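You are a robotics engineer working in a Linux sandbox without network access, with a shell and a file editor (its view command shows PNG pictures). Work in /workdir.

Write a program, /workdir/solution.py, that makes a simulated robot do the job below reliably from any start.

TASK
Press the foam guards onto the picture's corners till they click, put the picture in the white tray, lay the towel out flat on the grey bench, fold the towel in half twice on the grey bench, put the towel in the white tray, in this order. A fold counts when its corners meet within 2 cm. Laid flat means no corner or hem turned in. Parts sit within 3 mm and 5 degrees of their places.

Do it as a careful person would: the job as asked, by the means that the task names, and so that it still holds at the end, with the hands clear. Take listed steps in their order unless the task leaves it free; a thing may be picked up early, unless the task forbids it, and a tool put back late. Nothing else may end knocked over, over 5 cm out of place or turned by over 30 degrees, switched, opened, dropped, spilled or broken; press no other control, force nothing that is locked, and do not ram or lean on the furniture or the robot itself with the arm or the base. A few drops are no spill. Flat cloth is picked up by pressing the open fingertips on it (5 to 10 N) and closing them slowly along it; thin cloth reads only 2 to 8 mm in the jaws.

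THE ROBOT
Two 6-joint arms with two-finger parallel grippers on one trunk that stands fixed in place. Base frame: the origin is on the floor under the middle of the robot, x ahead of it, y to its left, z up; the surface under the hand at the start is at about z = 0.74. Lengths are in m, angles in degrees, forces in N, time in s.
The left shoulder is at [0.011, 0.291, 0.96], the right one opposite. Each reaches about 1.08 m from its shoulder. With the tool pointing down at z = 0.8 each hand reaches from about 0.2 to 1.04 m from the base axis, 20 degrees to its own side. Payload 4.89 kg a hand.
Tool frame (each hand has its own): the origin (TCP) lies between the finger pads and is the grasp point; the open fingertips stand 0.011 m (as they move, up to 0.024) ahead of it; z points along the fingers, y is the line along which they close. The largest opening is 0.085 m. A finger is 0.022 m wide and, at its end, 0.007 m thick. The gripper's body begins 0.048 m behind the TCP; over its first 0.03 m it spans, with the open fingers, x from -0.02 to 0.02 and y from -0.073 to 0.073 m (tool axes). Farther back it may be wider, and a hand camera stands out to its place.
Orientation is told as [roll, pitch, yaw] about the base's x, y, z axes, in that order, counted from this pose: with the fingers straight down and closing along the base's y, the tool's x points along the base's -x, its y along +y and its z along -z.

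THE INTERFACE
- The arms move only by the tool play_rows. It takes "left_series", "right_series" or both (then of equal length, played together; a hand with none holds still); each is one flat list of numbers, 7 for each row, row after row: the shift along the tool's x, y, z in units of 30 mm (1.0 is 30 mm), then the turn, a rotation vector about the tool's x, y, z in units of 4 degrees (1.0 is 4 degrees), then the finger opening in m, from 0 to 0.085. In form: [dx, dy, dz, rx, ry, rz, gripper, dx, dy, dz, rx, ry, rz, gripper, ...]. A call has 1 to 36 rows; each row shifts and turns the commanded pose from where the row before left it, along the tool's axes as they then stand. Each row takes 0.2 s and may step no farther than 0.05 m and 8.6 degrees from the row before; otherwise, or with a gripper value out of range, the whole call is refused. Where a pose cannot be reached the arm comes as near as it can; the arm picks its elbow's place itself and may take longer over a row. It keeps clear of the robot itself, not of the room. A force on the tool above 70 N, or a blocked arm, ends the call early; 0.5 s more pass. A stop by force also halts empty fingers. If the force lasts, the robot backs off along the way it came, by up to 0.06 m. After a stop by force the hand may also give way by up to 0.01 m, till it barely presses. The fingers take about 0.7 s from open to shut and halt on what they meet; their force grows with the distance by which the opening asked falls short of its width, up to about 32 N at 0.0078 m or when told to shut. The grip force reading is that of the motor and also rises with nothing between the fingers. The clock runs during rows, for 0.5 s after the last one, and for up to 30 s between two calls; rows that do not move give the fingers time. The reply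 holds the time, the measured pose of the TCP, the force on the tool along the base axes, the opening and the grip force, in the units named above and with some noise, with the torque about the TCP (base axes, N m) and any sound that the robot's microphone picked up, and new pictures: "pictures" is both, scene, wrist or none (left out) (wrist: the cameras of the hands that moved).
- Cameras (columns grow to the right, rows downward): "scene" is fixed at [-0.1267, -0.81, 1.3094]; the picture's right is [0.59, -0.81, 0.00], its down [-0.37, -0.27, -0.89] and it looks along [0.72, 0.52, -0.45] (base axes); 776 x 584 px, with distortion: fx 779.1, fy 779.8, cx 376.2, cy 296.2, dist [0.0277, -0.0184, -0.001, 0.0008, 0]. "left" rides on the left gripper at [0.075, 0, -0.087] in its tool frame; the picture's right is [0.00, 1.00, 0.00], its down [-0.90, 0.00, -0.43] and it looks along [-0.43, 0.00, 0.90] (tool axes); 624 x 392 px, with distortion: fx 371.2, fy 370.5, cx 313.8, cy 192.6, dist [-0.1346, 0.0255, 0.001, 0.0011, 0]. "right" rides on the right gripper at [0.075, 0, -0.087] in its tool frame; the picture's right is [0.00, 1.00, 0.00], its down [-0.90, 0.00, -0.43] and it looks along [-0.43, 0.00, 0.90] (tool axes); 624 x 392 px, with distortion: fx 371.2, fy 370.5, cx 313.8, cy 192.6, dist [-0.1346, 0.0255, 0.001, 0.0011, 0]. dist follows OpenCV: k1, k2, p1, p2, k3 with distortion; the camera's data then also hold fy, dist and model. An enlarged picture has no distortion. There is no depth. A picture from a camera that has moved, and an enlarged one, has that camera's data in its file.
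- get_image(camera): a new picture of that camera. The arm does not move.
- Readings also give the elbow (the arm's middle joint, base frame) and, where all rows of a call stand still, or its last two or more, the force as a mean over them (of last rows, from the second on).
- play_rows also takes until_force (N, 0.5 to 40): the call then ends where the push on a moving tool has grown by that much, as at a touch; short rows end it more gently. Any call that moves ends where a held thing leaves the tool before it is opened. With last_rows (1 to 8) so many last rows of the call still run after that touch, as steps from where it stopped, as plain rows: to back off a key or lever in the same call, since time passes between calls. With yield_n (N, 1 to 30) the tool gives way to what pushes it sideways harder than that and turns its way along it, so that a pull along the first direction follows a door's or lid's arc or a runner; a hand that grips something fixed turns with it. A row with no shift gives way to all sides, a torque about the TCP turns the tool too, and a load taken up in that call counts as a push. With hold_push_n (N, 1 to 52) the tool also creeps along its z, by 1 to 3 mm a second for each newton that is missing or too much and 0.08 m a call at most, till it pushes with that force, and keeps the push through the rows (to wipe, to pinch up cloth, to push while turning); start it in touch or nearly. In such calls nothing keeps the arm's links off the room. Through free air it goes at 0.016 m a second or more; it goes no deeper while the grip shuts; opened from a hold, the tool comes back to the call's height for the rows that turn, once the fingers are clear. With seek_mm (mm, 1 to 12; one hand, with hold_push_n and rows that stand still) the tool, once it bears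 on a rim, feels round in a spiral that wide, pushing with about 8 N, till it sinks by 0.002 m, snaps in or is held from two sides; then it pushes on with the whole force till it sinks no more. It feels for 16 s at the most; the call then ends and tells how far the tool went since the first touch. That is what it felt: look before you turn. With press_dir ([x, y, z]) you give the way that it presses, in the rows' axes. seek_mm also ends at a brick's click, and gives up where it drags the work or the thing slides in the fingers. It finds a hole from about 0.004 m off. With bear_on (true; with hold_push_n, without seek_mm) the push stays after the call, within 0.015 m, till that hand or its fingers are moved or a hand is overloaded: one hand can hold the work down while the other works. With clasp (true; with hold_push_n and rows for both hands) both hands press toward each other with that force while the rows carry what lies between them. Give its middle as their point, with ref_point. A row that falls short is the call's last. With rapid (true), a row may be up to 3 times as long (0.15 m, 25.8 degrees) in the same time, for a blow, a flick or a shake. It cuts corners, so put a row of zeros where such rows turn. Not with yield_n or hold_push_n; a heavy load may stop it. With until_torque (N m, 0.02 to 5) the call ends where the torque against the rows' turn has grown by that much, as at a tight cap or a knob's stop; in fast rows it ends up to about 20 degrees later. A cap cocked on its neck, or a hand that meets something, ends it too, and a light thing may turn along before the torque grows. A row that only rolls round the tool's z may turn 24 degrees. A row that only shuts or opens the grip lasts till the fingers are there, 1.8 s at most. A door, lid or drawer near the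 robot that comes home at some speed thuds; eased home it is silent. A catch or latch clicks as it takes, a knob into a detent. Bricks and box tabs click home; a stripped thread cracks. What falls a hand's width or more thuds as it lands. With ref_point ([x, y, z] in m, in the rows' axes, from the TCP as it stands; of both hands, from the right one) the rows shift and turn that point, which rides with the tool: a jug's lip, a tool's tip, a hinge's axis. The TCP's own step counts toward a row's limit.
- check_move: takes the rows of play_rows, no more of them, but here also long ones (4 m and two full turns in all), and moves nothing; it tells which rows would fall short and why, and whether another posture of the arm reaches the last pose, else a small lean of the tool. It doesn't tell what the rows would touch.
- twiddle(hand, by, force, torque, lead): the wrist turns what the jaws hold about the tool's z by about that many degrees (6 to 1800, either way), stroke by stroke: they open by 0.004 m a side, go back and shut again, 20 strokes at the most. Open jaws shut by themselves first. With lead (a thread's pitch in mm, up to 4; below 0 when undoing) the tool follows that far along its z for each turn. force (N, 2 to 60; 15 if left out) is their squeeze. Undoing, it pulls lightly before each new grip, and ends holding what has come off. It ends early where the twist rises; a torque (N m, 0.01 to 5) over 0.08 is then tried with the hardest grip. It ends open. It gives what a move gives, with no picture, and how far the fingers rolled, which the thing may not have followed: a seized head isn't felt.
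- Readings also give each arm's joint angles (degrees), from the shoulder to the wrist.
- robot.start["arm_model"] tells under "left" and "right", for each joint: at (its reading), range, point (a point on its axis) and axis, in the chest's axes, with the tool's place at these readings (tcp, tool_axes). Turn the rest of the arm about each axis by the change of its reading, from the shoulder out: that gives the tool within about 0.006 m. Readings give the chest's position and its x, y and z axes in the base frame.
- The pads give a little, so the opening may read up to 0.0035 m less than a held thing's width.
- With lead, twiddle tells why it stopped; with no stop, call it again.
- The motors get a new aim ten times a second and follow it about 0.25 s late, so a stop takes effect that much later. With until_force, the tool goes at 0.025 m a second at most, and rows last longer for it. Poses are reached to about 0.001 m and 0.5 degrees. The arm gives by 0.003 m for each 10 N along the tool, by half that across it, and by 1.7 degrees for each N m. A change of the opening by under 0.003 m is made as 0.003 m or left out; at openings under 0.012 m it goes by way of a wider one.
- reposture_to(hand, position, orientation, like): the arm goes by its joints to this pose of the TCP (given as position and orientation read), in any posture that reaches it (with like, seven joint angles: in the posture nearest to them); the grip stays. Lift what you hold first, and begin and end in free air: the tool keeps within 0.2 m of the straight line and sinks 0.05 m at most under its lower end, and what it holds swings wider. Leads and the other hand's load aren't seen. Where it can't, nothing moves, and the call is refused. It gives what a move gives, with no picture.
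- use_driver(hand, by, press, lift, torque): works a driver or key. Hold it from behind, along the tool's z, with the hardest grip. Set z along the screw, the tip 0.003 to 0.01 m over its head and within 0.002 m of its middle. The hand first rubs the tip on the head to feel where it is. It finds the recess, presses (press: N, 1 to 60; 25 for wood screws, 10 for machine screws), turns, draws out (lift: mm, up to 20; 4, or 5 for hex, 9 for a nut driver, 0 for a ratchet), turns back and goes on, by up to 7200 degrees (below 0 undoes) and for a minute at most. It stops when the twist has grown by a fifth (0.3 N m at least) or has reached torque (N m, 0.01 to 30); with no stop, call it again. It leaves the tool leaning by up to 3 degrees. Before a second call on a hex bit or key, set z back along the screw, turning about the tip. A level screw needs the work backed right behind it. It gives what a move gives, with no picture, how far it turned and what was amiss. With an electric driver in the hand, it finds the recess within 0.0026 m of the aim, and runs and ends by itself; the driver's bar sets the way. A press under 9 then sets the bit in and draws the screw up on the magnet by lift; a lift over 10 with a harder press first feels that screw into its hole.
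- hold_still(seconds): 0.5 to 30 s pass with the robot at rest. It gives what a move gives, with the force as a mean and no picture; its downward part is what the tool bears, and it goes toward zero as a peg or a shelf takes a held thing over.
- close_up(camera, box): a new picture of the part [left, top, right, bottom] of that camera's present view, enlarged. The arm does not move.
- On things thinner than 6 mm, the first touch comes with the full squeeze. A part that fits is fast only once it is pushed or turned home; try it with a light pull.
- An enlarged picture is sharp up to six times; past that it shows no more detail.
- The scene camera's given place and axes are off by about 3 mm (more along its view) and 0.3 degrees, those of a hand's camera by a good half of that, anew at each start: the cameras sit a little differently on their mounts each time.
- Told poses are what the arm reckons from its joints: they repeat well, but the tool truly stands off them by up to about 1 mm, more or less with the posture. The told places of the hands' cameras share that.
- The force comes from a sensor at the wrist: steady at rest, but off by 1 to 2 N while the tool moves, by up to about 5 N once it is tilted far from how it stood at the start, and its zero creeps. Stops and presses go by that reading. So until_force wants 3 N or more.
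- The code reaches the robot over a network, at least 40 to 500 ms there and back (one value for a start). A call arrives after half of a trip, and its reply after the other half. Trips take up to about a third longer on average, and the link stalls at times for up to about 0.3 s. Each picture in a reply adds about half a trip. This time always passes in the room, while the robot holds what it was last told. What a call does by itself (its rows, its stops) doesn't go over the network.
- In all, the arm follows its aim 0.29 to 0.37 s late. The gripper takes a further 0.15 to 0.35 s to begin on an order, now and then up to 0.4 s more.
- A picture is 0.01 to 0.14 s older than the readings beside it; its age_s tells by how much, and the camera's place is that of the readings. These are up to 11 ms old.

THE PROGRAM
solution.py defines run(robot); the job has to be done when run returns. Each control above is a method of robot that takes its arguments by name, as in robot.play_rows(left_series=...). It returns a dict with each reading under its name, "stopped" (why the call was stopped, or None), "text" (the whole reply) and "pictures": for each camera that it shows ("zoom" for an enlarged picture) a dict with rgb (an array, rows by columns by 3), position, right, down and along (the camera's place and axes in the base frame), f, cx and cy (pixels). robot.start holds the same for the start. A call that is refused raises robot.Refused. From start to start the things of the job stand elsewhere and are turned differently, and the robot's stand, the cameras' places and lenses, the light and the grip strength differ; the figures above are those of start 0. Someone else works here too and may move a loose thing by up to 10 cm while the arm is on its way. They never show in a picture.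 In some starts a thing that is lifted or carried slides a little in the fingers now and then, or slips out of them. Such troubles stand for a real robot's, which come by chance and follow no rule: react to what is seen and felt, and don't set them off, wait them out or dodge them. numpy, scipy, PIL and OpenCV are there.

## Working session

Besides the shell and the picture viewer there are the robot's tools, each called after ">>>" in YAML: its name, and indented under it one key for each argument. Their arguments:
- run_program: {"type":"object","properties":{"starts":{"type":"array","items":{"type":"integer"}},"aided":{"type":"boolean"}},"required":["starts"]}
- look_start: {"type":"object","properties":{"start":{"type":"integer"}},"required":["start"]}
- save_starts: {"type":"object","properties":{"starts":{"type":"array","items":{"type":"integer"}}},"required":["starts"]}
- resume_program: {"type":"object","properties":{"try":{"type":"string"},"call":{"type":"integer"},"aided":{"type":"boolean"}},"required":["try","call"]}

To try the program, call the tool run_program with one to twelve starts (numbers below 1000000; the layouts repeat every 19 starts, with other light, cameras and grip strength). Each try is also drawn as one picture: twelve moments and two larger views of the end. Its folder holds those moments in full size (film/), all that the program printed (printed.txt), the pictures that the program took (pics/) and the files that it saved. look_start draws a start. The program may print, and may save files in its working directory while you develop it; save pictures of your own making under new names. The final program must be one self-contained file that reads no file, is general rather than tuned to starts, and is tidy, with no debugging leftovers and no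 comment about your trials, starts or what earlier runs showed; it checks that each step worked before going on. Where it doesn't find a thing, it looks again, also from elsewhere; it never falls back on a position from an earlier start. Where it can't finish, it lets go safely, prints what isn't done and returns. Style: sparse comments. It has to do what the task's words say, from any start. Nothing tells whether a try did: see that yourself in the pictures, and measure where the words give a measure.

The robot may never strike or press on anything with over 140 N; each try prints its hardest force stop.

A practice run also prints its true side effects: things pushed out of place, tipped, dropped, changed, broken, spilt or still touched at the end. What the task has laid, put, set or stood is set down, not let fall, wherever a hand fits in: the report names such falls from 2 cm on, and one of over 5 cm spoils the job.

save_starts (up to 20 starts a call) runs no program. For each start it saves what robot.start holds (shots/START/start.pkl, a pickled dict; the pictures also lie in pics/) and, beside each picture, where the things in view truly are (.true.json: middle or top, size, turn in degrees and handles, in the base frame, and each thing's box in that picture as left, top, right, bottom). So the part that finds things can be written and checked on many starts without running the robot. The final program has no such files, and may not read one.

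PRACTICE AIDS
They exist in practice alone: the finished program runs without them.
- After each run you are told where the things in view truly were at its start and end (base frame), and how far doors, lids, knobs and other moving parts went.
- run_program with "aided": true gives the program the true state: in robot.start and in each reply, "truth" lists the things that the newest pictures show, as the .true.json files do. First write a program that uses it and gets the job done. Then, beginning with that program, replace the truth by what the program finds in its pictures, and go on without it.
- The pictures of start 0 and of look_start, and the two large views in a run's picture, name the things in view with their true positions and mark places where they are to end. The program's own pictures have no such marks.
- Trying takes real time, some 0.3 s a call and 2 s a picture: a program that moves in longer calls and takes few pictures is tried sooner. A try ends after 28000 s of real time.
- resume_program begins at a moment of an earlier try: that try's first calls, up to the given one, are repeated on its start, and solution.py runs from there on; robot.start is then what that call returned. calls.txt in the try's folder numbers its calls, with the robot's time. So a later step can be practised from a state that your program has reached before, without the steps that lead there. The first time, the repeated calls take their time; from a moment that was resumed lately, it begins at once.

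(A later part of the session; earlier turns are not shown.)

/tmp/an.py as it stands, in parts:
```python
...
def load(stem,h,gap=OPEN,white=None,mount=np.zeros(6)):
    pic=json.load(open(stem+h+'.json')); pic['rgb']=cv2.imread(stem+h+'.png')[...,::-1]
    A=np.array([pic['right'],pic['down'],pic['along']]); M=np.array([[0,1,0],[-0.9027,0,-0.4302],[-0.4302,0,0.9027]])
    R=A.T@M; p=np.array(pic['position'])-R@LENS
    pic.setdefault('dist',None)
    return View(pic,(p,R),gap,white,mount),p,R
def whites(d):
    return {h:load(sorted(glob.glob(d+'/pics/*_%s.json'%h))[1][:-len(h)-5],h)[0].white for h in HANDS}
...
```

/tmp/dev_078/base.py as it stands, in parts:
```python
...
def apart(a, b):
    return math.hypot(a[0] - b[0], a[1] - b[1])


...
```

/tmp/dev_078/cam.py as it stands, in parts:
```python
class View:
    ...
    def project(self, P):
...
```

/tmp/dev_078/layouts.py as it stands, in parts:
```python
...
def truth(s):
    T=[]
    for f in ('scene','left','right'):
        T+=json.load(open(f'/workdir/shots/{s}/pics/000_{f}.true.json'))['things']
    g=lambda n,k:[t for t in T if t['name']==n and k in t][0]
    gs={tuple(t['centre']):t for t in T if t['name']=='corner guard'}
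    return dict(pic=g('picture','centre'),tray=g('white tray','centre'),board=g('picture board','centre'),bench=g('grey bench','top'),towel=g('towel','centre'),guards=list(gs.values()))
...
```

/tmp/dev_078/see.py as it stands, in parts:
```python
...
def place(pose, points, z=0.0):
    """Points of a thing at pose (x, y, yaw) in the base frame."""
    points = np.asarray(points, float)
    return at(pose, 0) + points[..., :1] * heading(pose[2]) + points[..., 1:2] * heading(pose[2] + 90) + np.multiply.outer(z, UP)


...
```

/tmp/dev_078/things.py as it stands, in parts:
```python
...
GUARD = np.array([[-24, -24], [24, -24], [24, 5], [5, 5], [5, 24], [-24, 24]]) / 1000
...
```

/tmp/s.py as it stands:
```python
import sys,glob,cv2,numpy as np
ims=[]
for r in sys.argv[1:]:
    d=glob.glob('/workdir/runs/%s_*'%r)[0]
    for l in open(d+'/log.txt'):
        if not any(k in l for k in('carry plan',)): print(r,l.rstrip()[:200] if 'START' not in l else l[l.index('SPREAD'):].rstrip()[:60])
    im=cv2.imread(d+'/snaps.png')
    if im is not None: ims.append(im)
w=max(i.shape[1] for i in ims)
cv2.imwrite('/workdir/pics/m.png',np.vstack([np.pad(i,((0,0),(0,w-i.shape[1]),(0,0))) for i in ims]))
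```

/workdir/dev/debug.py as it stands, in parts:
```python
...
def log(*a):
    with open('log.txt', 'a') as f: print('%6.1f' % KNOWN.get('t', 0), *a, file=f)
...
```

>>> run_program:
  starts: [66,70,71,72,73,74,75,87,83,76,78,88]
  aided: true

```text
start 66: the program ran to its end; ended at 793 s after 246 calls; force stops 0; side effects: none; picture: runs/080_start66/film.png
truly, at the start (base frame, m): corner guard middle [0.774, 0.004, 0.763], turned 96.0 degrees; corner guard middle [0.699, -0.004, 0.763], turned 96.0 degrees; corner guard middle [0.764, 0.104, 0.763], turned 96.0 degrees; corner guard middle [0.688, 0.096, 0.763], turned 96.0 degrees; picture middle [0.566, 0.032, 0.764], turned 96.0 degrees; white tray top [0.516, -0.66, 0.744], turned -94.0 degrees; towel middle [0.536, -0.218, 0.761], its own corners [[0.495, -0.244, 0.743], [0.578, -0.324, 0.743], [0.562, -0.082, 0.743], [0.383, -0.206, 0.743]], 29% lying open; grey bench top [0.72, -0.32, 0.74], turned -90.0 degrees; picture board middle [0.644, 0.04, 0.749], turned 96.0 degrees; white tray middle [0.516, -0.66, 0.767], turned -94.0 degrees
truly, at the end (base frame, m): corner guard middle [0.464, -0.731, 0.763], turned -4.0 degrees; corner guard middle [0.597, -0.74, 0.763], turned 86.0 degrees; corner guard middle [0.603, -0.647, 0.763], turned 175.0 degrees; picture middle [0.534, -0.689, 0.754], turned -4.0 degrees; towel middle [0.492, -0.648, 0.773], its own corners [[0.413, -0.567, 0.751], [0.412, -0.566, 0.756], [0.405, -0.579, 0.767], [0.412, -0.574, 0.747]], 23% lying open; grey bench top [0.72, -0.32, 0.74], turned -90.0 degrees; white tray middle [0.512, -0.66, 0.767], turned -94.0 degrees

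start 70: the program ran to its end; ended at 955 s after 299 calls; force stops 0; side effects: none; picture: runs/080_start70/film.png
truly, at the start (base frame, m): corner guard middle [0.661, -0.162, 0.763], turned 41.0 degrees; corner guard middle [0.612, -0.104, 0.763], turned 41.0 degrees; corner guard middle [0.737, -0.097, 0.763], turned 41.0 degrees; corner guard middle [0.688, -0.039, 0.763], turned 41.0 degrees; picture middle [0.566, 0.026, 0.764], turned 41.0 degrees; white tray top [0.476, -0.569, 0.744], turned -107.0 degrees; towel middle [0.45, -0.219, 0.762], its own corners [[0.413, -0.249, 0.743], [0.517, -0.299, 0.743], [0.439, -0.072, 0.744], [0.314, -0.239, 0.743]], 27% lying open; grey bench top [0.67, -0.32, 0.74], turned -90.0 degrees; picture board middle [0.617, -0.034, 0.749], turned 41.0 degrees; white tray middle [0.476, -0.569, 0.767], turned -107.0 degrees
truly, at the end (base frame, m): corner guard middle [0.571, -0.58, 0.763], turned 162.0 degrees; corner guard middle [0.545, -0.669, 0.763], turned 73.0 degrees; corner guard middle [0.417, -0.631, 0.762], turned -17.0 degrees; picture middle [0.494, -0.605, 0.754], turned 163.0 degrees; towel middle [0.458, -0.559, 0.774], its own corners [[0.394, -0.463, 0.754], [0.398, -0.466, 0.75], [0.403, -0.469, 0.747], [0.389, -0.469, 0.76]], 23% lying open; grey bench top [0.67, -0.32, 0.74], turned -90.0 degrees; white tray middle [0.477, -0.569, 0.767], turned -107.0 degrees

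start 71: the program ran to its end; ended at 1025 s after 296 calls; force stops 0; side effects: none; picture: runs/080_start71/film.png
truly, at the start (base frame, m): corner guard middle [0.509, 0.252, 0.763], turned -81.0 degrees; corner guard middle [0.584, 0.263, 0.763], turned -81.0 degrees; corner guard middle [0.525, 0.153, 0.763], turned -81.0 degrees; corner guard middle [0.6, 0.165, 0.763], turned -81.0 degrees; picture middle [0.718, 0.234, 0.764], turned -81.0 degrees; white tray top [0.473, -0.414, 0.744], turned -62.0 degrees; towel middle [0.461, -0.009, 0.761], its own corners [[0.4, -0.034, 0.743], [0.51, -0.11, 0.743], [0.515, 0.109, 0.776], [0.309, 0.013, 0.744]], 30% lying open; grey bench top [0.67, -0.12, 0.74], turned -90.0 degrees; picture board middle [0.641, 0.222, 0.749], turned -81.0 degrees; white tray middle [0.473, -0.414, 0.767], turned -62.0 degrees
truly, at the end (base frame, m): corner guard middle [0.545, -0.356, 0.763], turned -152.0 degrees; corner guard middle [0.59, -0.438, 0.762], turned 118.0 degrees; corner guard middle [0.471, -0.501, 0.763], turned 29.0 degrees; picture middle [0.508, -0.428, 0.754], turned -152.0 degrees; towel middle [0.454, -0.42, 0.775], its own corners [[0.342, -0.385, 0.756], [0.351, -0.388, 0.751], [0.35, -0.408, 0.747], [0.342, -0.393, 0.771]], 23% lying open; grey bench top [0.67, -0.12, 0.74], turned -90.0 degrees; white tray middle [0.473, -0.414, 0.767], turned -62.0 degrees; orange t-shirt middle [0.671, -0.721, 0.772], its own corners (two of the hem, then the upper outer ends) [[0.586, -0.735, 0.742], [0.663, -0.717, 0.741], [0.719, -0.819, 0.741], [0.614, -0.647, 0.741]], the middle of its top edge [0.761, -0.749, 0.742], 20% lying open

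start 72: the program ran to its end; ended at 1424 s after 433 calls; force stops 0; side effects: none; picture: runs/080_start72/film.png
truly, at the start (base frame, m): corner guard middle [0.329, -0.026, 0.763], turned 3.0 degrees; corner guard middle [0.325, 0.05, 0.763], turned 3.0 degrees; corner guard middle [0.425, 0.056, 0.763], turned 1.0 degrees; picture middle [0.368, 0.18, 0.764], turned 3.0 degrees; towel middle [0.417, -0.109, 0.764], its own corners [[0.39, -0.147, 0.743], [0.498, -0.189, 0.743], [0.403, 0.029, 0.757], [0.276, -0.16, 0.745]], 29% lying open; grey bench top [0.62, -0.17, 0.74], turned -90.0 degrees; white tray middle [0.398, -0.476, 0.767], turned -92.0 degrees; orange t-shirt middle [0.621, -0.77, 0.772], its own corners (two of the hem, then the upper outer ends) [[0.536, -0.785, 0.742], [0.613, -0.767, 0.741], [0.669, -0.869, 0.741], [0.564, -0.696, 0.741]], the middle of its top edge [0.711, -0.798, 0.742], 20% lying open; picture board middle [0.372, 0.102, 0.749], turned 3.0 degrees
truly, at the end (base frame, m): corner guard middle [0.351, -0.556, 0.763], turned -2.0 degrees; corner guard middle [0.485, -0.562, 0.763], turned 87.0 degrees; corner guard middle [0.489, -0.469, 0.763], turned 178.0 degrees; picture middle [0.42, -0.513, 0.754], turned -2.0 degrees; white tray top [0.398, -0.478, 0.744], turned -92.0 degrees; towel middle [0.379, -0.476, 0.774], its own corners [[0.284, -0.394, 0.757], [0.296, -0.399, 0.755], [0.296, -0.412, 0.747], [0.29, -0.41, 0.771]], 24% lying open; grey bench top [0.62, -0.17, 0.74], turned -90.0 degrees; white tray middle [0.398, -0.478, 0.767], turned -92.0 degrees; orange t-shirt middle [0.621, -0.77, 0.772], its own corners (two of the hem, then the upper outer ends) [[0.536, -0.785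, 0.742], [0.613, -0.767, 0.741], [0.669, -0.869, 0.741], [0.564, -0.696, 0.741]], the middle of its top edge [0.711, -0.798, 0.742], 20% lying open

start 73: the program ran to its end; ended at 815 s after 252 calls; force stops 0; side effects: none; picture: runs/080_start73/film.png
truly, at the start (base frame, m): corner guard middle [0.379, -0.089, 0.763], turned -4.0 degrees; corner guard middle [0.384, -0.013, 0.763], turned -4.0 degrees; corner guard middle [0.479, -0.095, 0.763], turned -4.0 degrees; corner guard middle [0.484, -0.02, 0.763], turned -4.0 degrees; picture middle [0.442, 0.111, 0.764], turned -4.0 degrees; white tray top [0.478, -0.543, 0.744], turned -68.0 degrees; towel middle [0.503, -0.222, 0.76], its own corners [[0.477, -0.264, 0.743], [0.588, -0.299, 0.744], [0.503, -0.093, 0.783], [0.355, -0.272, 0.743]], 30% lying open; grey bench top [0.67, -0.27, 0.74], turned -90.0 degrees; picture board middle [0.437, 0.033, 0.749], turned -4.0 degrees; white tray middle [0.478, -0.543, 0.767], turned -68.0 degrees
truly, at the end (base frame, m): corner guard middle [0.557, -0.492, 0.763], turned -158.0 degrees; corner guard middle [0.593, -0.579, 0.763], turned 112.0 degrees; corner guard middle [0.469, -0.629, 0.763], turned 23.0 degrees; picture middle [0.513, -0.561, 0.754], turned -158.0 degrees; towel middle [0.461, -0.542, 0.774], its own corners [[0.346, -0.519, 0.764], [0.356, -0.508, 0.747], [0.351, -0.513, 0.75], [0.348, -0.511, 0.755]], 23% lying open; grey bench top [0.67, -0.27, 0.74], turned -90.0 degrees; white tray middle [0.478, -0.542, 0.767], turned -68.0 degrees

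start 74: the program ran to its end; ended at 926 s after 286 calls; force stops 0; side effects: none; picture: runs/080_start74/film.png
truly, at the start (base frame, m): corner guard middle [0.446, 0.277, 0.763], turned -109.0 degrees; corner guard middle [0.518, 0.252, 0.763], turned -109.0 degrees; corner guard middle [0.414, 0.183, 0.763], turned -109.0 degrees; corner guard middle [0.485, 0.158, 0.763], turned -109.0 degrees; picture middle [0.623, 0.164, 0.764], turned -109.0 degrees; white tray top [0.389, -0.459, 0.744], turned -99.0 degrees; towel middle [0.481, -0.1, 0.762], its own corners [[0.441, -0.124, 0.743], [0.53, -0.2, 0.743], [0.506, 0.046, 0.744], [0.349, -0.087, 0.743]], 27% lying open; grey bench top [0.62, -0.17, 0.74], turned -90.0 degrees; picture board middle [0.549, 0.189, 0.749], turned -109.0 degrees; white tray middle [0.389, -0.459, 0.767], turned -99.0 degrees
truly, at the end (base frame, m): corner guard middle [0.483, -0.458, 0.763], turned 171.0 degrees; corner guard middle [0.467, -0.55, 0.763], turned 80.0 degrees; corner guard middle [0.335, -0.528, 0.763], turned -10.0 degrees; picture middle [0.409, -0.493, 0.754], turned 170.0 degrees; white tray top [0.392, -0.459, 0.744], turned -100.0 degrees; towel middle [0.371, -0.443, 0.772], its own corners [[0.301, -0.348, 0.755], [0.299, -0.353, 0.751], [0.3, -0.358, 0.747], [0.293, -0.361, 0.764]], 23% lying open; grey bench top [0.62, -0.17, 0.74], turned -90.0 degrees; white tray middle [0.392, -0.459, 0.767], turned -100.0 degrees; orange t-shirt middle [0.621, -0.77, 0.772], its own corners (two of the hem, then the upper outer ends) [[0.536, -0.785, 0.742], [0.613, -0.767, 0.741], [0.669, -0.869, 0.741], [0.564, -0.696, 0.741]], the middle of its top edge [0.711, -0.798, 0.742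], 20% lying open

start 75: the program ran to its end; ended at 1581 s after 449 calls; force stops 0; side effects: none; picture: runs/080_start75/film.png
truly, at the start (base frame, m): corner guard middle [0.636, 0.098, 0.763], turned 104.0 degrees; corner guard middle [0.562, 0.081, 0.763], turned 104.0 degrees; corner guard middle [0.612, 0.196, 0.763], turned 104.0 degrees; corner guard middle [0.538, 0.178, 0.763], turned 104.0 degrees; picture middle [0.426, 0.099, 0.764], turned 104.0 degrees; towel middle [0.421, -0.141, 0.761], its own corners [[0.386, -0.165, 0.743], [0.475, -0.241, 0.743], [0.456, -0.01, 0.743], [0.281, -0.102, 0.743]], 26% lying open; grey bench top [0.67, -0.22, 0.74], turned -90.0 degrees; picture board middle [0.502, 0.117, 0.749], turned 104.0 degrees; white tray middle [0.473, -0.54, 0.767], turned -87.0 degrees
truly, at the end (base frame, m): corner guard middle [0.434, -0.621, 0.763], turned 3.0 degrees; corner guard middle [0.567, -0.614, 0.763], turned 93.0 degrees; corner guard middle [0.562, -0.52, 0.763], turned -177.0 degrees; picture middle [0.498, -0.571, 0.754], turned 3.0 degrees; towel middle [0.451, -0.534, 0.775], its own corners [[0.366, -0.47, 0.747], [0.36, -0.469, 0.772], [0.36, -0.463, 0.755], [0.363, -0.461, 0.75]], 23% lying open; grey bench top [0.67, -0.22, 0.74], turned -90.0 degrees; white tray middle [0.473, -0.541, 0.767], turned -87.0 degrees

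start 87: the program ran to its end; ended at 1067 s after 327 calls; force stops 0; side effects: none; picture: runs/080_start87/film.png
truly, at the start (base frame, m): corner guard middle [0.498, 0.146, 0.763], turned 157.0 degrees; corner guard middle [0.468, 0.076, 0.763], turned 157.0 degrees; corner guard middle [0.406, 0.185, 0.763], turned 157.0 degrees; corner guard middle [0.376, 0.115, 0.763], turned 157.0 degrees; picture middle [0.373, -0.022, 0.764], turned 157.0 degrees; towel middle [0.403, -0.203, 0.762], its own corners [[0.361, -0.232, 0.743], [0.444, -0.314, 0.745], [0.453, -0.077, 0.761], [0.258, -0.195, 0.744]], 29% lying open; grey bench top [0.62, -0.22, 0.74], turned -90.0 degrees; picture board middle [0.403, 0.05, 0.749], turned 157.0 degrees; white tray middle [0.384, -0.571, 0.767], turned -85.0 degrees
truly, at the end (base frame, m): corner guard middle [0.347, -0.653, 0.763], turned 5.0 degrees; corner guard middle [0.48, -0.641, 0.762], turned 95.0 degrees; corner guard middle [0.472, -0.548, 0.763], turned -175.0 degrees; picture middle [0.409, -0.601, 0.754], turned 5.0 degrees; white tray top [0.386, -0.571, 0.744], turned -85.0 degrees; towel middle [0.366, -0.566, 0.773], its own corners [[0.268, -0.506, 0.747], [0.267, -0.502, 0.771], [0.269, -0.497, 0.76], [0.271, -0.499, 0.755]], 23% lying open; grey bench top [0.62, -0.22, 0.74], turned -90.0 degrees; white tray middle [0.386, -0.571, 0.767], turned -85.0 degrees

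start 83: the program ran to its end; ended at 416 s after 148 calls; force stops 0; side effects: none; picture: runs/080_start83/film.png
truly, at the start (base frame, m): corner guard middle [0.521, 0.194, 0.763], turned -106.0 degrees; corner guard middle [0.595, 0.174, 0.763], turned -106.0 degrees; corner guard middle [0.494, 0.098, 0.763], turned -106.0 degrees; corner guard middle [0.567, 0.077, 0.763], turned -106.0 degrees; picture middle [0.704, 0.091, 0.764], turned -106.0 degrees; white tray top [0.545, -0.604, 0.744], turned -88.0 degrees; towel middle [0.658, -0.221, 0.759], its own corners [[0.612, -0.236, 0.743], [0.668, -0.339, 0.743], [0.76, -0.087, 0.743], [0.531, -0.131, 0.744]], 32% lying open; grey bench top [0.77, -0.27, 0.74], turned -90.0 degrees; picture board middle [0.629, 0.112, 0.749], turned -106.0 degrees; white tray middle [0.545, -0.604, 0.767], turned -88.0 degrees
truly, at the end (base frame, m): corner guard middle [0.738, 0.123, 0.785], turned 154.0 degrees; picture middle [0.726, 0.081, 0.768], turned 158.0 degrees; white tray top [0.545, -0.604, 0.744], turned -88.0 degrees; towel middle [0.657, -0.22, 0.759], its own corners [[0.612, -0.236, 0.743], [0.668, -0.339, 0.743], [0.711, -0.075, 0.743], [0.531, -0.131, 0.744]], 32% lying open; white tray middle [0.545, -0.604, 0.767], turned -88.0 degrees
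Not done: pressing the guards on, and what follows it (not all guards clicked on)

start 76: the program ran to its end; ended at 1200 s after 363 calls; force stops 0; side effects: none; picture: runs/080_start76/film.png
truly, at the start (base frame, m): corner guard middle [0.6, 0.221, 0.763], turned -164.0 degrees; corner guard middle [0.622, 0.148, 0.763], turned -164.0 degrees; corner guard middle [0.504, 0.193, 0.763], turned -164.0 degrees; corner guard middle [0.526, 0.12, 0.763], turned -164.0 degrees; picture middle [0.61, 0.011, 0.764], turned -164.0 degrees; white tray top [0.565, -0.541, 0.744], turned -94.0 degrees; towel middle [0.634, -0.219, 0.759], its own corners [[0.586, -0.234, 0.743], [0.639, -0.338, 0.743], [0.727, -0.087, 0.744], [0.532, -0.11, 0.743]], 31% lying open; grey bench top [0.77, -0.22, 0.74], turned -90.0 degrees; white tray middle [0.565, -0.541, 0.767], turned -94.0 degrees; picture board middle [0.588, 0.086, 0.749], turned -164.0 degrees
truly, at the end (base frame, m): corner guard middle [0.661, -0.529, 0.763], turned 176.0 degrees; corner guard middle [0.654, -0.622, 0.763], turned 86.0 degrees; corner guard middle [0.521, -0.613, 0.763], turned -4.0 degrees; picture middle [0.591, -0.571, 0.754], turned 176.0 degrees; towel middle [0.55, -0.53, 0.773], its own corners [[0.466, -0.462, 0.769], [0.467, -0.456, 0.747], [0.468, -0.449, 0.75], [0.465, -0.45, 0.756]], 23% lying open; grey bench top [0.77, -0.22, 0.74], turned -90.0 degrees; white tray middle [0.568, -0.54, 0.767], turned -94.0 degrees

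start 78: the program ran to its end; ended at 1317 s after 385 calls; force stops 0; side effects: none; picture: runs/080_start78/film.png
truly, at the start (base frame, m): corner guard middle [0.655, 0.18, 0.763], turned 177.0 degrees; corner guard middle [0.651, 0.104, 0.763], turned 177.0 degrees; corner guard middle [0.555, 0.184, 0.763], turned 177.0 degrees; corner guard middle [0.551, 0.108, 0.763], turned 177.0 degrees; picture middle [0.595, -0.022, 0.764], turned 177.0 degrees; white tray top [0.458, -0.547, 0.744], turned -91.0 degrees; towel middle [0.43, -0.212, 0.763], its own corners [[0.392, -0.238, 0.743], [0.492, -0.301, 0.743], [0.443, -0.077, 0.743], [0.293, -0.238, 0.743]], 25% lying open; grey bench top [0.67, -0.27, 0.74], turned -90.0 degrees; picture board middle [0.599, 0.056, 0.749], turned 177.0 degrees; white tray middle [0.458, -0.547, 0.767], turned -91.0 degrees
truly, at the end (base frame, m): corner guard middle [0.549, -0.53, 0.763], turned 179.0 degrees; corner guard middle [0.548, -0.624, 0.763], turned 89.0 degrees; corner guard middle [0.414, -0.622, 0.763], turned -1.0 degrees; picture middle [0.482, -0.576, 0.754], turned 179.0 degrees; white tray top [0.458, -0.547, 0.744], turned -91.0 degrees; towel middle [0.44, -0.538, 0.773], its own corners [[0.348, -0.47, 0.771], [0.353, -0.469, 0.747], [0.352, -0.469, 0.755], [0.349, -0.462, 0.76]], 22% lying open; grey bench top [0.67, -0.27, 0.74], turned -90.0 degrees; white tray middle [0.458, -0.547, 0.767], turned -91.0 degrees

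start 88: the program ran to its end; ended at 901 s after 272 calls; force stops 0; side effects: none; picture: runs/080_start88/film.png
truly, at the start (base frame, m): corner guard middle [0.459, 0.083, 0.763], turned -92.0 degrees; corner guard middle [0.535, 0.08, 0.763], turned -92.0 degrees; corner guard middle [0.456, -0.017, 0.763], turned -92.0 degrees; corner guard middle [0.532, -0.02, 0.763], turned -92.0 degrees; picture middle [0.661, 0.027, 0.764], turned -92.0 degrees; white tray top [0.453, -0.557, 0.744], turned -85.0 degrees; towel middle [0.501, -0.225, 0.76], its own corners [[0.439, -0.261, 0.743], [0.547, -0.334, 0.743], [0.541, -0.101, 0.744], [0.355, -0.209, 0.745]], 31% lying open; grey bench top [0.67, -0.32, 0.74], turned -90.0 degrees; white tray middle [0.453, -0.557, 0.767], turned -85.0 degrees; picture board middle [0.583, 0.029, 0.749], turned -92.0 degrees
truly, at the end (base frame, m): corner guard middle [0.545, -0.53, 0.763], turned -175.0 degrees; corner guard middle [0.552, -0.623, 0.763], turned 95.0 degrees; corner guard middle [0.419, -0.634, 0.763], turned 5.0 degrees; picture middle [0.482, -0.582, 0.754], turned -175.0 degrees; white tray top [0.453, -0.555, 0.744], turned -85.0 degrees; towel middle [0.438, -0.551, 0.773], its own corners [[0.338, -0.495, 0.77], [0.341, -0.491, 0.747], [0.341, -0.492, 0.757], [0.339, -0.481, 0.761]], 23% lying open; grey bench top [0.67, -0.32, 0.74], turned -90.0 degrees; white tray middle [0.453, -0.555, 0.767], turned -85.0 degrees
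```

```bash
cd /workdir; cat > /tmp/r.py <<'E'
import sys,glob,re
for d in sorted(glob.glob('/workdir/runs/%s_start*'%sys.argv[1]),key=lambda d:int(d.split('start')[1])):
    L=open(d+'/log.txt').read().split('\n'); s=''; n=0; g=sum(' grip ' in l for l in L)
    for l in L:
        w=l.split()
        if len(w)<2: continue
        if w[1]=='taut': n+=1
        if w[1]=='stir': s+=' stir'
        if w[1]=='FOLD1': s+=' L%d F1%s'%(n,l[l.index('['):l.index('seen')].replace(' ','')); n=0
        if w[1]=='FOLD2': s+=' F2=%s'%w[3]
        if w[1]=='seen': s+='/%s'%w[3]
        if w[1]=='UNFOLDED': s+=' U'
        if w[1]=='BOXED': s+=' BOX=%s'%w[3]
        if w[1]=='FAIL': s+=' FAIL '+l[11:50]
    k=int(d.split('start')[1]); print(k,'(%d)'%(k%19),'g%d m%d'%(g,sum(' mount ' in l for l in L)),s,'t',L[-2].split()[0],open(d+'/printed.txt').read()[:150].strip())
E
python3 /tmp/r.py 080; grep -h "out of reach\|blocked" runs/080*/log.txt | cut -c1-200
```

```text
66 (9) g4 m2  L1 F1[-2,-4][-1,6] F2=8/6 U L5 F1[5,2][-6,12] F2=15/15 BOX=16 t 787.9 
70 (13) g4 m2  L2 F1[-5,-4][2,3] F2=14/10 U L8 F1[-5,-4][0,8] F2=8/8 BOX=14 t 950.1 
71 (14) g4 m2  L1 F1[-1,2][-3,10] F2=14/17 U L3 F1[6,6][-4,11] F2=20/15 BOX=105 L3 F1[4,4][-2,8] F2=13/3 BOX=24 t 1019.8 
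72 (15) g4 m2  L5 F1[1,-1][0,7] F2=25/31 U L7 F1[-4,-3][3,10] L6 F1[0,4][-9,12] F2=21/15 BOX=22 t 1419.6 
73 (16) g4 m2  L1 F1[0,-1][-3,12] F2=16/20 U L5 F1[-2,-3][6,10] F2=18/7 BOX=13 t 809.7 
74 (17) g5 m2  L3 F1[0,2][-4,6] F2=10/8 U L3 F1[-10,2][-11,13] L1 F1[-2,2][-2,11] F2=13/12 BOX=14 t 922.0 
75 (18) g4 m2  L3 F1[0,2][1,8] F2=7/6 U L4 F1[-1,-4][2,7] F2=21/19 U L13 F1[-3,0][-6,10] F2=11/10 BOX=9 t 1575.2 
76 (0) g4 m2  L2 F1[0,-1][-2,8] F2=12/6 U L4 F1[-10,-10][-3,16] L8 F1[0,4][-2,10] F2=15/17 BOX=13 t 1194.7 
78 (2) g4 m2  L2 F1[-1,-1][0,7] F2=18/19 U L7 F1[-3,1][-6,14] L1 F1[4,2][-4,9] F2=15/21 U L4 F1[1,1][2,8] F2=13/9 BOX=8 t 1312.7 
 598.0   ! 187 left hand out of reach, approached as far as the arm can: row 7 (row 7: the arm would meet the other arm; short by 0.02 m and 5.0 degrees) | right hand out of reach, approached as far a
1358.1   ! 389 left hand out of reach, approached as far as the arm can: row 6 (row 6: the arm would meet the other arm; short by 0.008 m and 5.0 degrees) | right hand out of reach, approached as far Traceback (most recent call last):
  File "/tmp/r.py", line 15, in <module>
    k=int(d.split('start')[1]); print(k,'(%d)'%(k%19),'g%d m%d'%(g,sum(' mount ' in l for l in L)),s,'t',L[-2].split()[0],open(d+'/printed.txt').read()[:150].strip())
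                                                                                                         ~~~~~~~~~~~~~^^^
IndexError: list index out of range
```

```bash
cd /workdir && sed -i "s/L\[-2\].split()\[0\]/[l for l in L if re.match(r' *[0-9]+\\\\.[0-9] ',l)][-1].split()[0]/" /tmp/r.py; python3 /tmp/r.py 080 | tail -3; cut -c1-210 runs/080_start83/log.txt | head -70
```

```text
83 (7) g4 m1  FAIL  pressing the guards on Traceback (most t 412.5 Not done: pressing the guards on, and what follows it (not all guards clicked on)
87 (11) g4 m2  L2 F1[4,3][-2,10] F2=11/15 U L3 F1[3,4][-1,13] F2=18/23 U L3 F1[2,2][1,10] F2=7/5 BOX=8 t 1062.1 
88 (12) g4 m2  L3 F1[5,1][-2,14] F2=11/17 U L5 F1[4,-3][1,14] F2=15/17 BOX=14 t 896.1 
   4.5 survey 4 front 0.367 [{'yaw': -90.0, 'centre': [0.77, -0.27, 0.74]}] (-3.4 1.1 -0.6) (-1.1 -1.3 1.4) (-2.6 -1.9 0.4)
  35.9 mount left 12 [ 0.2  0.7  2.3 -0.   0.2  0. ] rms 0.48 ['(-0.1 -1.3 0.4)', '(1.4 -1.8 0.3)', '(-1.4 -3.3 0.3)', '(1.7 -2.2 0.4)']
  37.7 frame (0.5 -3.0 1.1) loose 4
  45.0 guard [0.49, 0.31, -0.06] (1.3 -2.9 0.2)
  49.9  grip 0.0308 16.2 [-0.5 -0.2  0.8] inhand [-4, -1, 0] over 0.5
  53.0  over 2 0.0473 agree 1.00 0.82 over 0.5 seen 5.6 inhand [-5, 0, 0] (0.4 1.4 0.7) seat [-1, -4] [0, -4]
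  56.0  in 8.5 [-1.4  0.5  4.7] ('true', [-2, -5], 10)
  63.1  press 7.7 False [-0.2 -0.5 31.4]
  65.7 frame (0.2 -0.1 2.5) loose 4
  68.7 guard [0.52, 0.34, 0.18] (0.4 -3.4 0.2)
  74.4  grip 0.0308 18.0 [-2.2  0.2  4.8] inhand [-2, -1, 3] over 2.5
  78.5  over 1 0.0305 agree 0.70 0.28 over 2.5 seen 6.8 inhand [-1, 1, 3] (1.8 -3.3 -0.7) seat [-117, 79] [-101, 61]
  82.9  over 2 0.0308 agree 1.00 0.19 over 2.5 seen 8.4 inhand [-1, -1, 3] (0.6 2.2 0.4) seat [-127, 56] [-123, 60]
  89.5  over 0 0.0308 agree 1.00 0.18 over 2.5 seen 7.7 inhand [-1, 0, 2] (-0.6 -2.8 -0.4) seat [-81, 66] [-79, 67]
  93.8  over 3 0.0308 agree 0.84 0.02 over 2.5 seen 7.2 inhand [-1, -1, 2] (-2.4 -0.8 -0.1) seat [-91, 41] [-91, 43]
 120.1 frame (1.5 1.2 -0.3) loose 3
 122.8 guard [0.58, 0.2, 0.04] (0.6 -3.0 -0.6)
 128.8  grip 0.0308 16.0 [-0.2 -0.1  0.9] inhand [-1, -8, -1] over -0.3
 135.3  over 0 0.0651 agree 0.46 0.68 over -0.3 seen -4.8 inhand [2, 1, -8] (1.8 -3.0 11.5) seat [1, 0] [1, 1]
 137.7   ! 42 stopped in row 7 (left hand): the held thing left the tool; the commanded pose is now the measured one
 143.4 frame (1.8 0.9 0.5) loose 1
 150.1   ! 47 heard: thud
 150.1 guard [0.37, 0.18, 0.44] (-0.8 -6.4 0.9)
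 155.0  grip 0.0475 36.2 [-4.5  2.8  2.8] inhand [-6, 0, 6] over 0.7
 159.1  over 1 0.0475 agree 0.79 0.41 over 0.7 seen 6.2 inhand [-6, 1, 6] (-0.1 -0.9 -0.3) seat [31, 88] [26, 90]
 161.7  in -0.9 [-0.6 -0.4  0.2] ('true', [37, 84], 12)
 170.5   ! 54 the left tool went since the first touch: [-0.0065, -0.0005, -0.0003] | stopped in row 3 (left hand): it sank and bears again, or is held from two sides; the commanded pose is now the measured one
 170.5  seek -0.3 [-0.4 -0.5  1.9] ('true', [53, 78], -10)
 171.6  over 1 0.0475 agree 0.79 0.61 over 6.2 seen 7.9 inhand [-6, 1, 6] (1.2 -1.6 -0.0) seat [109, -66] [45, 79]
 174.7  in 1.7 [-0.4  0.1  2. ] ('true', [54, 78], -10)
 192.0   ! 58 the left tool went since the first touch: [0.0042, 0.0032, -0.0007]
 192.0  seek 2.3 [-1.9  3.8  6. ] ('true', [44, 66], -10)
 193.1  over 1 0.0475 agree 0.79 0.66 over 7.9 seen 7.8 inhand [-6, 1, 6] (0.5 -1.8 -0.7) seat [103, -71] [51, 76]
 195.9  in -0.0 [ 2.6  0.6 -0.1] ('true', [50, 67], -10)
 213.2   ! 62 the left tool went since the first touch: [0.0064, 0.0001, -0.0012]
 213.2  seek 1.8 [0.  7.8 9.3] ('true', [42, 64], -10)
 214.3  over 1 0.0475 agree 0.81 0.65 over 7.8 seen 9.8 inhand [-5, 0, 5] (2.7 -2.7 -1.2) seat [105, -71] [51, 77]
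 217.4  in 3.4 [-1.2 -0.8  2. ] ('true', [48, 69], -10)
 234.8   ! 66 the left tool went since the first touch: [-0.0003, -0.0011, -0.0003]
 234.8  seek 4.5 [-5.1 -4.5  7.1] ('true', [40, 68], -10)
 235.9  over 1 0.0475 agree 0.79 0.63 over 9.8 seen 8.7 inhand [-7, 0, 6] (1.1 -1.6 0.0) seat [99, -72] [51, 75]
 238.6  in -2.7 [-0.4  0.   1.2] ('true', [44, 67], -10)
 243.2   ! 70 the left tool went since the first touch: [0.0006, 0.0003, -0.0051] | stopped in row 3 (left hand): it sank and bears again, or is held from two sides; the commanded pose is now the measured one
 243.2  seek 2.7 [-0.3  0.3  1.8] ('true', [44, 67], -10)
 268.5 frame (-0.2 0.4 0.2) loose 3
 275.4 guard [0.42, 0.29, 0.09] (-1.8 -1.8 -0.3)
 282.2 frame (0.3 -0.0 0.4) loose 3
 285.2 guard [0.5, 0.25, -0.18] (-1.5 -2.2 -0.5)
 291.6 frame (-0.6 0.5 0.5) loose 2
 294.9 guard [0.49, 0.24, -0.09] (-1.7 -1.8 -0.5)
 301.2 frame (-0.1 -0.1 0.5) loose 3
 304.4 guard [0.53, 0.26, -0.11] (-1.6 -1.7 -0.5)
 311.7 frame (-0.1 0.3 0.4) loose 3
 316.0 guard [0.5, 0.25, -0.21] (-1.7 -1.8 -0.5)
 323.4 frame (0.1 -0.1 0.5) loose 3
 327.7 guard [0.46, 0.27, 0.08] (-1.6 -2.1 -0.4)
 334.4 frame (-0.1 -0.2 0.5) loose 3
 337.6 guard [0.49, 0.26, -0.11] (-1.6 -2.1 -0.5)
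 344.2 frame (-0.6 -0.1 0.5) loose 3
 347.6 guard [0.47, 0.25, 0.07] (-1.7 -1.8 -0.5)
 354.0 frame (-0.3 0.1 0.5) loose 3
 357.5 guard [0.51, 0.24, -0.19] (-1.8 -2.1 -0.4)
 364.0 frame (1.3 -0.4 0.3) loose 3
 367.3 guard [0.47, 0.29, -0.18] (-1.6 -1.9 -0.5)
 373.9 frame (-0.5 0.7 0.5) loose 3
 377.4 guard [0.53, 0.2, -0.18] (-1.8 -2.1 -0.4)
 384.9 frame (0.0 -0.1 0.5) loose 3
 388.3 guard [0.48, 0.27, -0.1] (-1.7 -1.8 -0.5)
 395.0 frame (-0.1 -0.2 0.5) loose 3
 398.5 guard [0.51, 0.24, -0.19] (-1.7 -2.1 -0.5)
```

View /workdir/runs/080_start83/film.png

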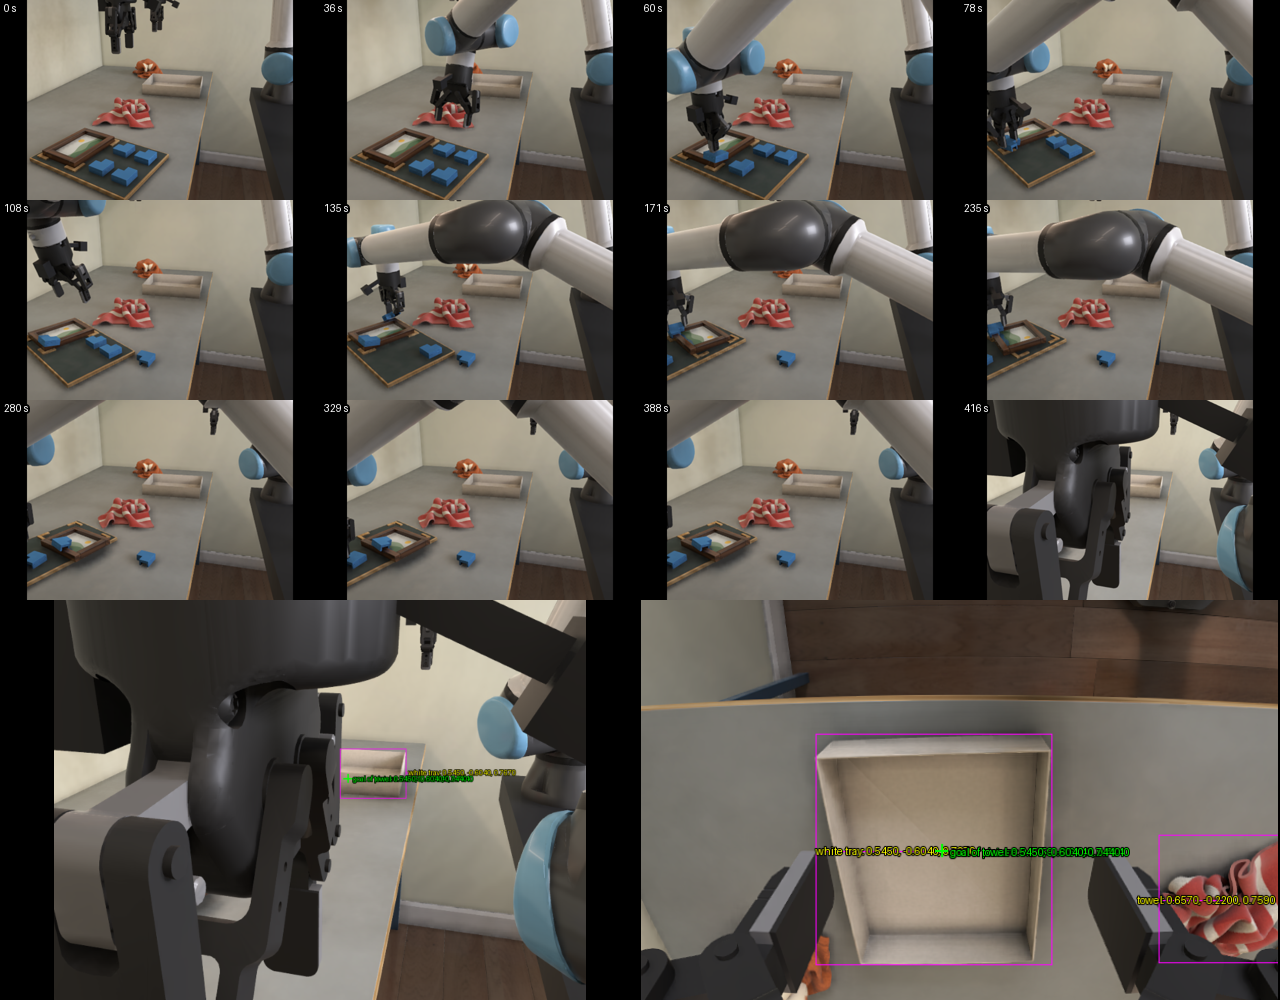

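```bash
cd /workdir && ls runs/080_start83/pics | grep left.png | head -14 | tr '\n' ' '; python3 - <<'E'
import cv2,glob,numpy as np
F=sorted(glob.glob('/workdir/runs/080_start83/pics/*_left.png'))
ims=[cv2.imread(F[i]) for i in (4,8,9,10,11,12)]
cv2.imwrite('/workdir/pics/m.png',np.vstack([np.hstack(ims[:3]),np.hstack(ims[3:])]))
E
cat /tmp/hg.py; cat runs/080_start83/pics/009_left.json
```

```text
000_left.png 001_left.png 002_left.png 003_left.png 005_left.png 006_left.png 008_left.png 009_left.png 011_left.png 012_left.png 017_left.png 027_left.png 029_left.png 034_left.png exec(open('/tmp/an.py').read())
from multiprocessing import Pool
def one(d):
    out=[]; W=whites(d)['left']; Lg=open(d+'/log.txt').read().split('\n')
    M=[np.array(l[l.index('[')+1:l.index(']')].split(),float)/1000 for l in Lg if ' mount left' in l]
    if not M: return []
    T=[json.loads(l) for l in open(d+'/truth.jsonl')]; prev=''
    pics=[]
    for f in sorted(glob.glob(d+'/pics/*_left.json'))[:45]:
        pic=json.load(open(f)); A=np.array([pic['right'],pic['down'],pic['along']]); R=A.T@np.array([[0,1,0],[-0.9027,0,-0.4302],[-0.4302,0,0.9027]]); p=np.array(pic['position'])-R@LENS
        if p[2]<0.816 and R[2,2]<-0.99: pics.append((f,p,R))
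    for l in Lg:
        w=l.split()
        if len(w)>3 and w[1]=='over' and ' grip ' in prev:
            t=float(w[0]); gap=float(w[3]); over=float(w[8])/1000+GUARD_GRIP
            G=[x for e in T if abs(e['t']-t)<0.06 for x in e['truth'] if x['name']=='corner guard']
            ih=np.array(eval(re.search(r'inhand (\[.*?\])',l).group(1)))/1000+(0.007,0,GUARD_GRIP+0.0095)
            c=[(np.linalg.norm(p+R@ih-g['centre']),f,g) for f,p,R in pics for g in G]
            if not c: continue
            e,f,g=min(c,key=lambda x:x[0])
            if e>0.003: continue
            v,p,R=load(f[:-9],'left',gap,W,M[0]); side=int(abs(wrap(lean_and_yaw(R)[1]-180-g['yaw']))>45)
            held=at(p+0.007*R[:,0],lean_and_yaw(R)[1]-180-90*side); res=[]
            for dz in np.arange(-0.009,0.0091,0.0015):
                pose,a=fit_guard([v],held,p[2]-over+dz,(0.007,0.005,0.003,0.0015)); res.append((a,dz,*((pose[:2]-g['centre'][:2])@R[:2,:2]),wrap(pose[2]-g['yaw'])))
            out.append((d[-12:],t,g['centre'][2]+0.0095-(p[2]-over),g.get('tilt',0),np.array(res)))
        if ' ! ' not in l: prev=l
    return out
import pickle
with Pool(8) as P_: O=sum(P_.map(one,sorted(glob.glob('/workdir/runs/067_*')+glob.glob('/workdir/runs/073_*'))),[])
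pickle.dump(O,open('/tmp/hg.pkl','wb'))
for n,t,dz,tl,r in O[::3]+[o for o in O if abs(o[2])>0.0035]:
    k=r[:,0].argmax(); print(n,t,'true dz %.1f tilt %d'%(1000*dz,tl),'best %.1f'%(1000*r[k,1]),(r[:,0]*10).round().astype(int),'err0',(r[6,2:4]*1000).round(1),'errb',(r[k,2:4]*1000).round(1))
{"position": [0.547, 0.1306, 0.9732], "right": [0.968, -0.2507, 0.0004], "down": [-0.2483, -0.9585, 0.1394], "along": [-0.0346, -0.1351, -0.9902], "f": 371.2, "cx": 313.8, "cy": 192.6, "fy": 370.5, "dist": [-0.1346, 0.0255, 0.001, 0.0011, 0], "model": "radial", "age_s": 0.124}
```

View /workdir/pics/m.png

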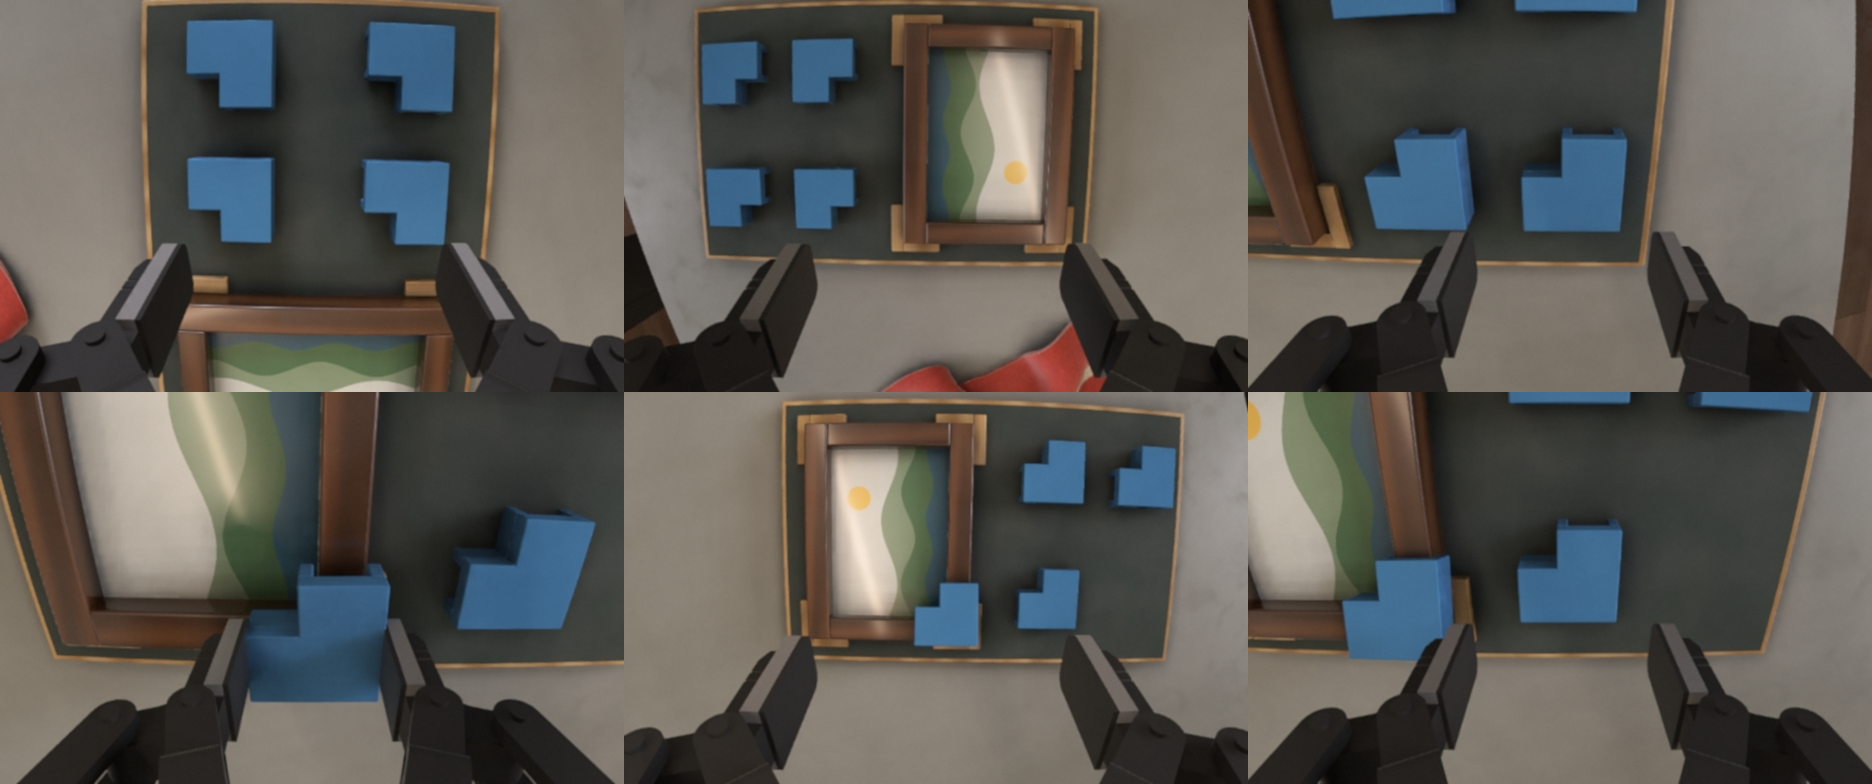

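```bash
cd /workdir && cat > /tmp/o1.py <<'E'
exec(open('/tmp/an.py').read())
def crop(d,n,t,gap,ks,sc=4):
    T=[json.loads(l) for l in open(d+'/truth.jsonl')]; G=[x for e in T if abs(e['t']-t)<0.15 for x in e['truth'] if x['name']=='corner guard']
    v,p,R=load(d+'/pics/%03d_'%n,'left',gap,whites(d)['left']); im=cv2.resize(v.rgb[...,::-1],None,fx=sc,fy=sc,interpolation=cv2.INTER_CUBIC); out=[]
    G=sorted(G,key=lambda g:apart(g['centre'],p))
    for g in G:
        pose=np.array([*g['centre'][:2],g['yaw']]); top=g['centre'][2]+0.0095
        for z,col in ((top,(0,255,255)),(top-0.019,(0,0,255))):
            uv=v.project(place(pose,GUARD,z)); cv2.polylines(im,[np.int32((uv+0.5)*sc*16)],True,col,1,cv2.LINE_AA,4)
    for k in ks:
        c=np.int32(v.project(np.array(G[k]['centre']))*sc); c=np.clip(c,310,(624*sc-310,392*sc-310)); out.append(im[c[1]-310:c[1]+310,c[0]-310:c[0]+310])
    return out
d='/workdir/runs/080_start83'
a=crop(d,9,45.0,0.062,(0,1))+crop(d,11,53.0,0.0473,(0,))
d='/workdir/runs/080_start66'; L=open(d+'/log.txt').read().split('\n'); print('\n'.join(L[:8])); print(sorted(os.listdir(d+'/pics'))[6:40])
cv2.imwrite('/workdir/pics/m.png',np.hstack(a))
E
python3 /tmp/o1.py | cut -c1-700
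```

```text
   4.8 survey 4 front 0.319 [{'yaw': -90.0, 'centre': [0.72, -0.32, 0.74]}] (-2.9 3.5 0.0) (-0.1 -1.2 0.5) (-1.2 -1.2 0.2)
  39.4 mount left 16 [ 0.7 -0.1  3.2 -2.3  0.5  0.1] rms 0.13 ['(-1.7 0.4 0.1)', '(-1.4 0.1 0.1)', '(-2.0 0.2 0.6)', '(-1.2 0.5 0.2)']
  41.4 frame (-0.0 0.3 0.5) loose 4
  45.0 guard [0.67, 0.27, 0.06] (-1.2 1.0 0.0)
  51.4  grip 0.0316 14.6 [-1.1  0.   2.7] inhand [0, 0, 1] over 0.7
  55.2  over 0 0.0477 agree 1.00 0.60 over 0.7 seen 2.0 inhand [-1, 0, 1] (-1.1 -0.6 0.8) seat [0, 1] [-1, 1]
  58.2  in 1.8 [-0.7 -0.7  1. ] ('true', [2, 1], 10)
  62.3   ! 17 the left tool went since the first touch: [0.0006, 0.0003, -0.0083] | stopped in row 3 (left hand): it sank and bears again, or is held from two sides; the commanded pose is now the measured one
['001_left.json', '001_left.png', '001_right.json', '001_right.png', '002_left.json', '002_left.png', '002_right.json', '002_right.png', '003_left.json', '003_left.png', '005_left.json', '005_left.png', '007_left.json', '007_left.png', '010_left.json', '010_left.png', '011_left.json', '011_left.png', '013_left.json', '013_left.png', '014_left.json', '014_left.png', '020_left.json', '020_left.png', '032_left.json', '032_left.png', '033_left.json', '033_left.png', '039_left.json', '039_left.png', '053_left.json', '053_left.png', '054_left.json', '054_left.png']
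```

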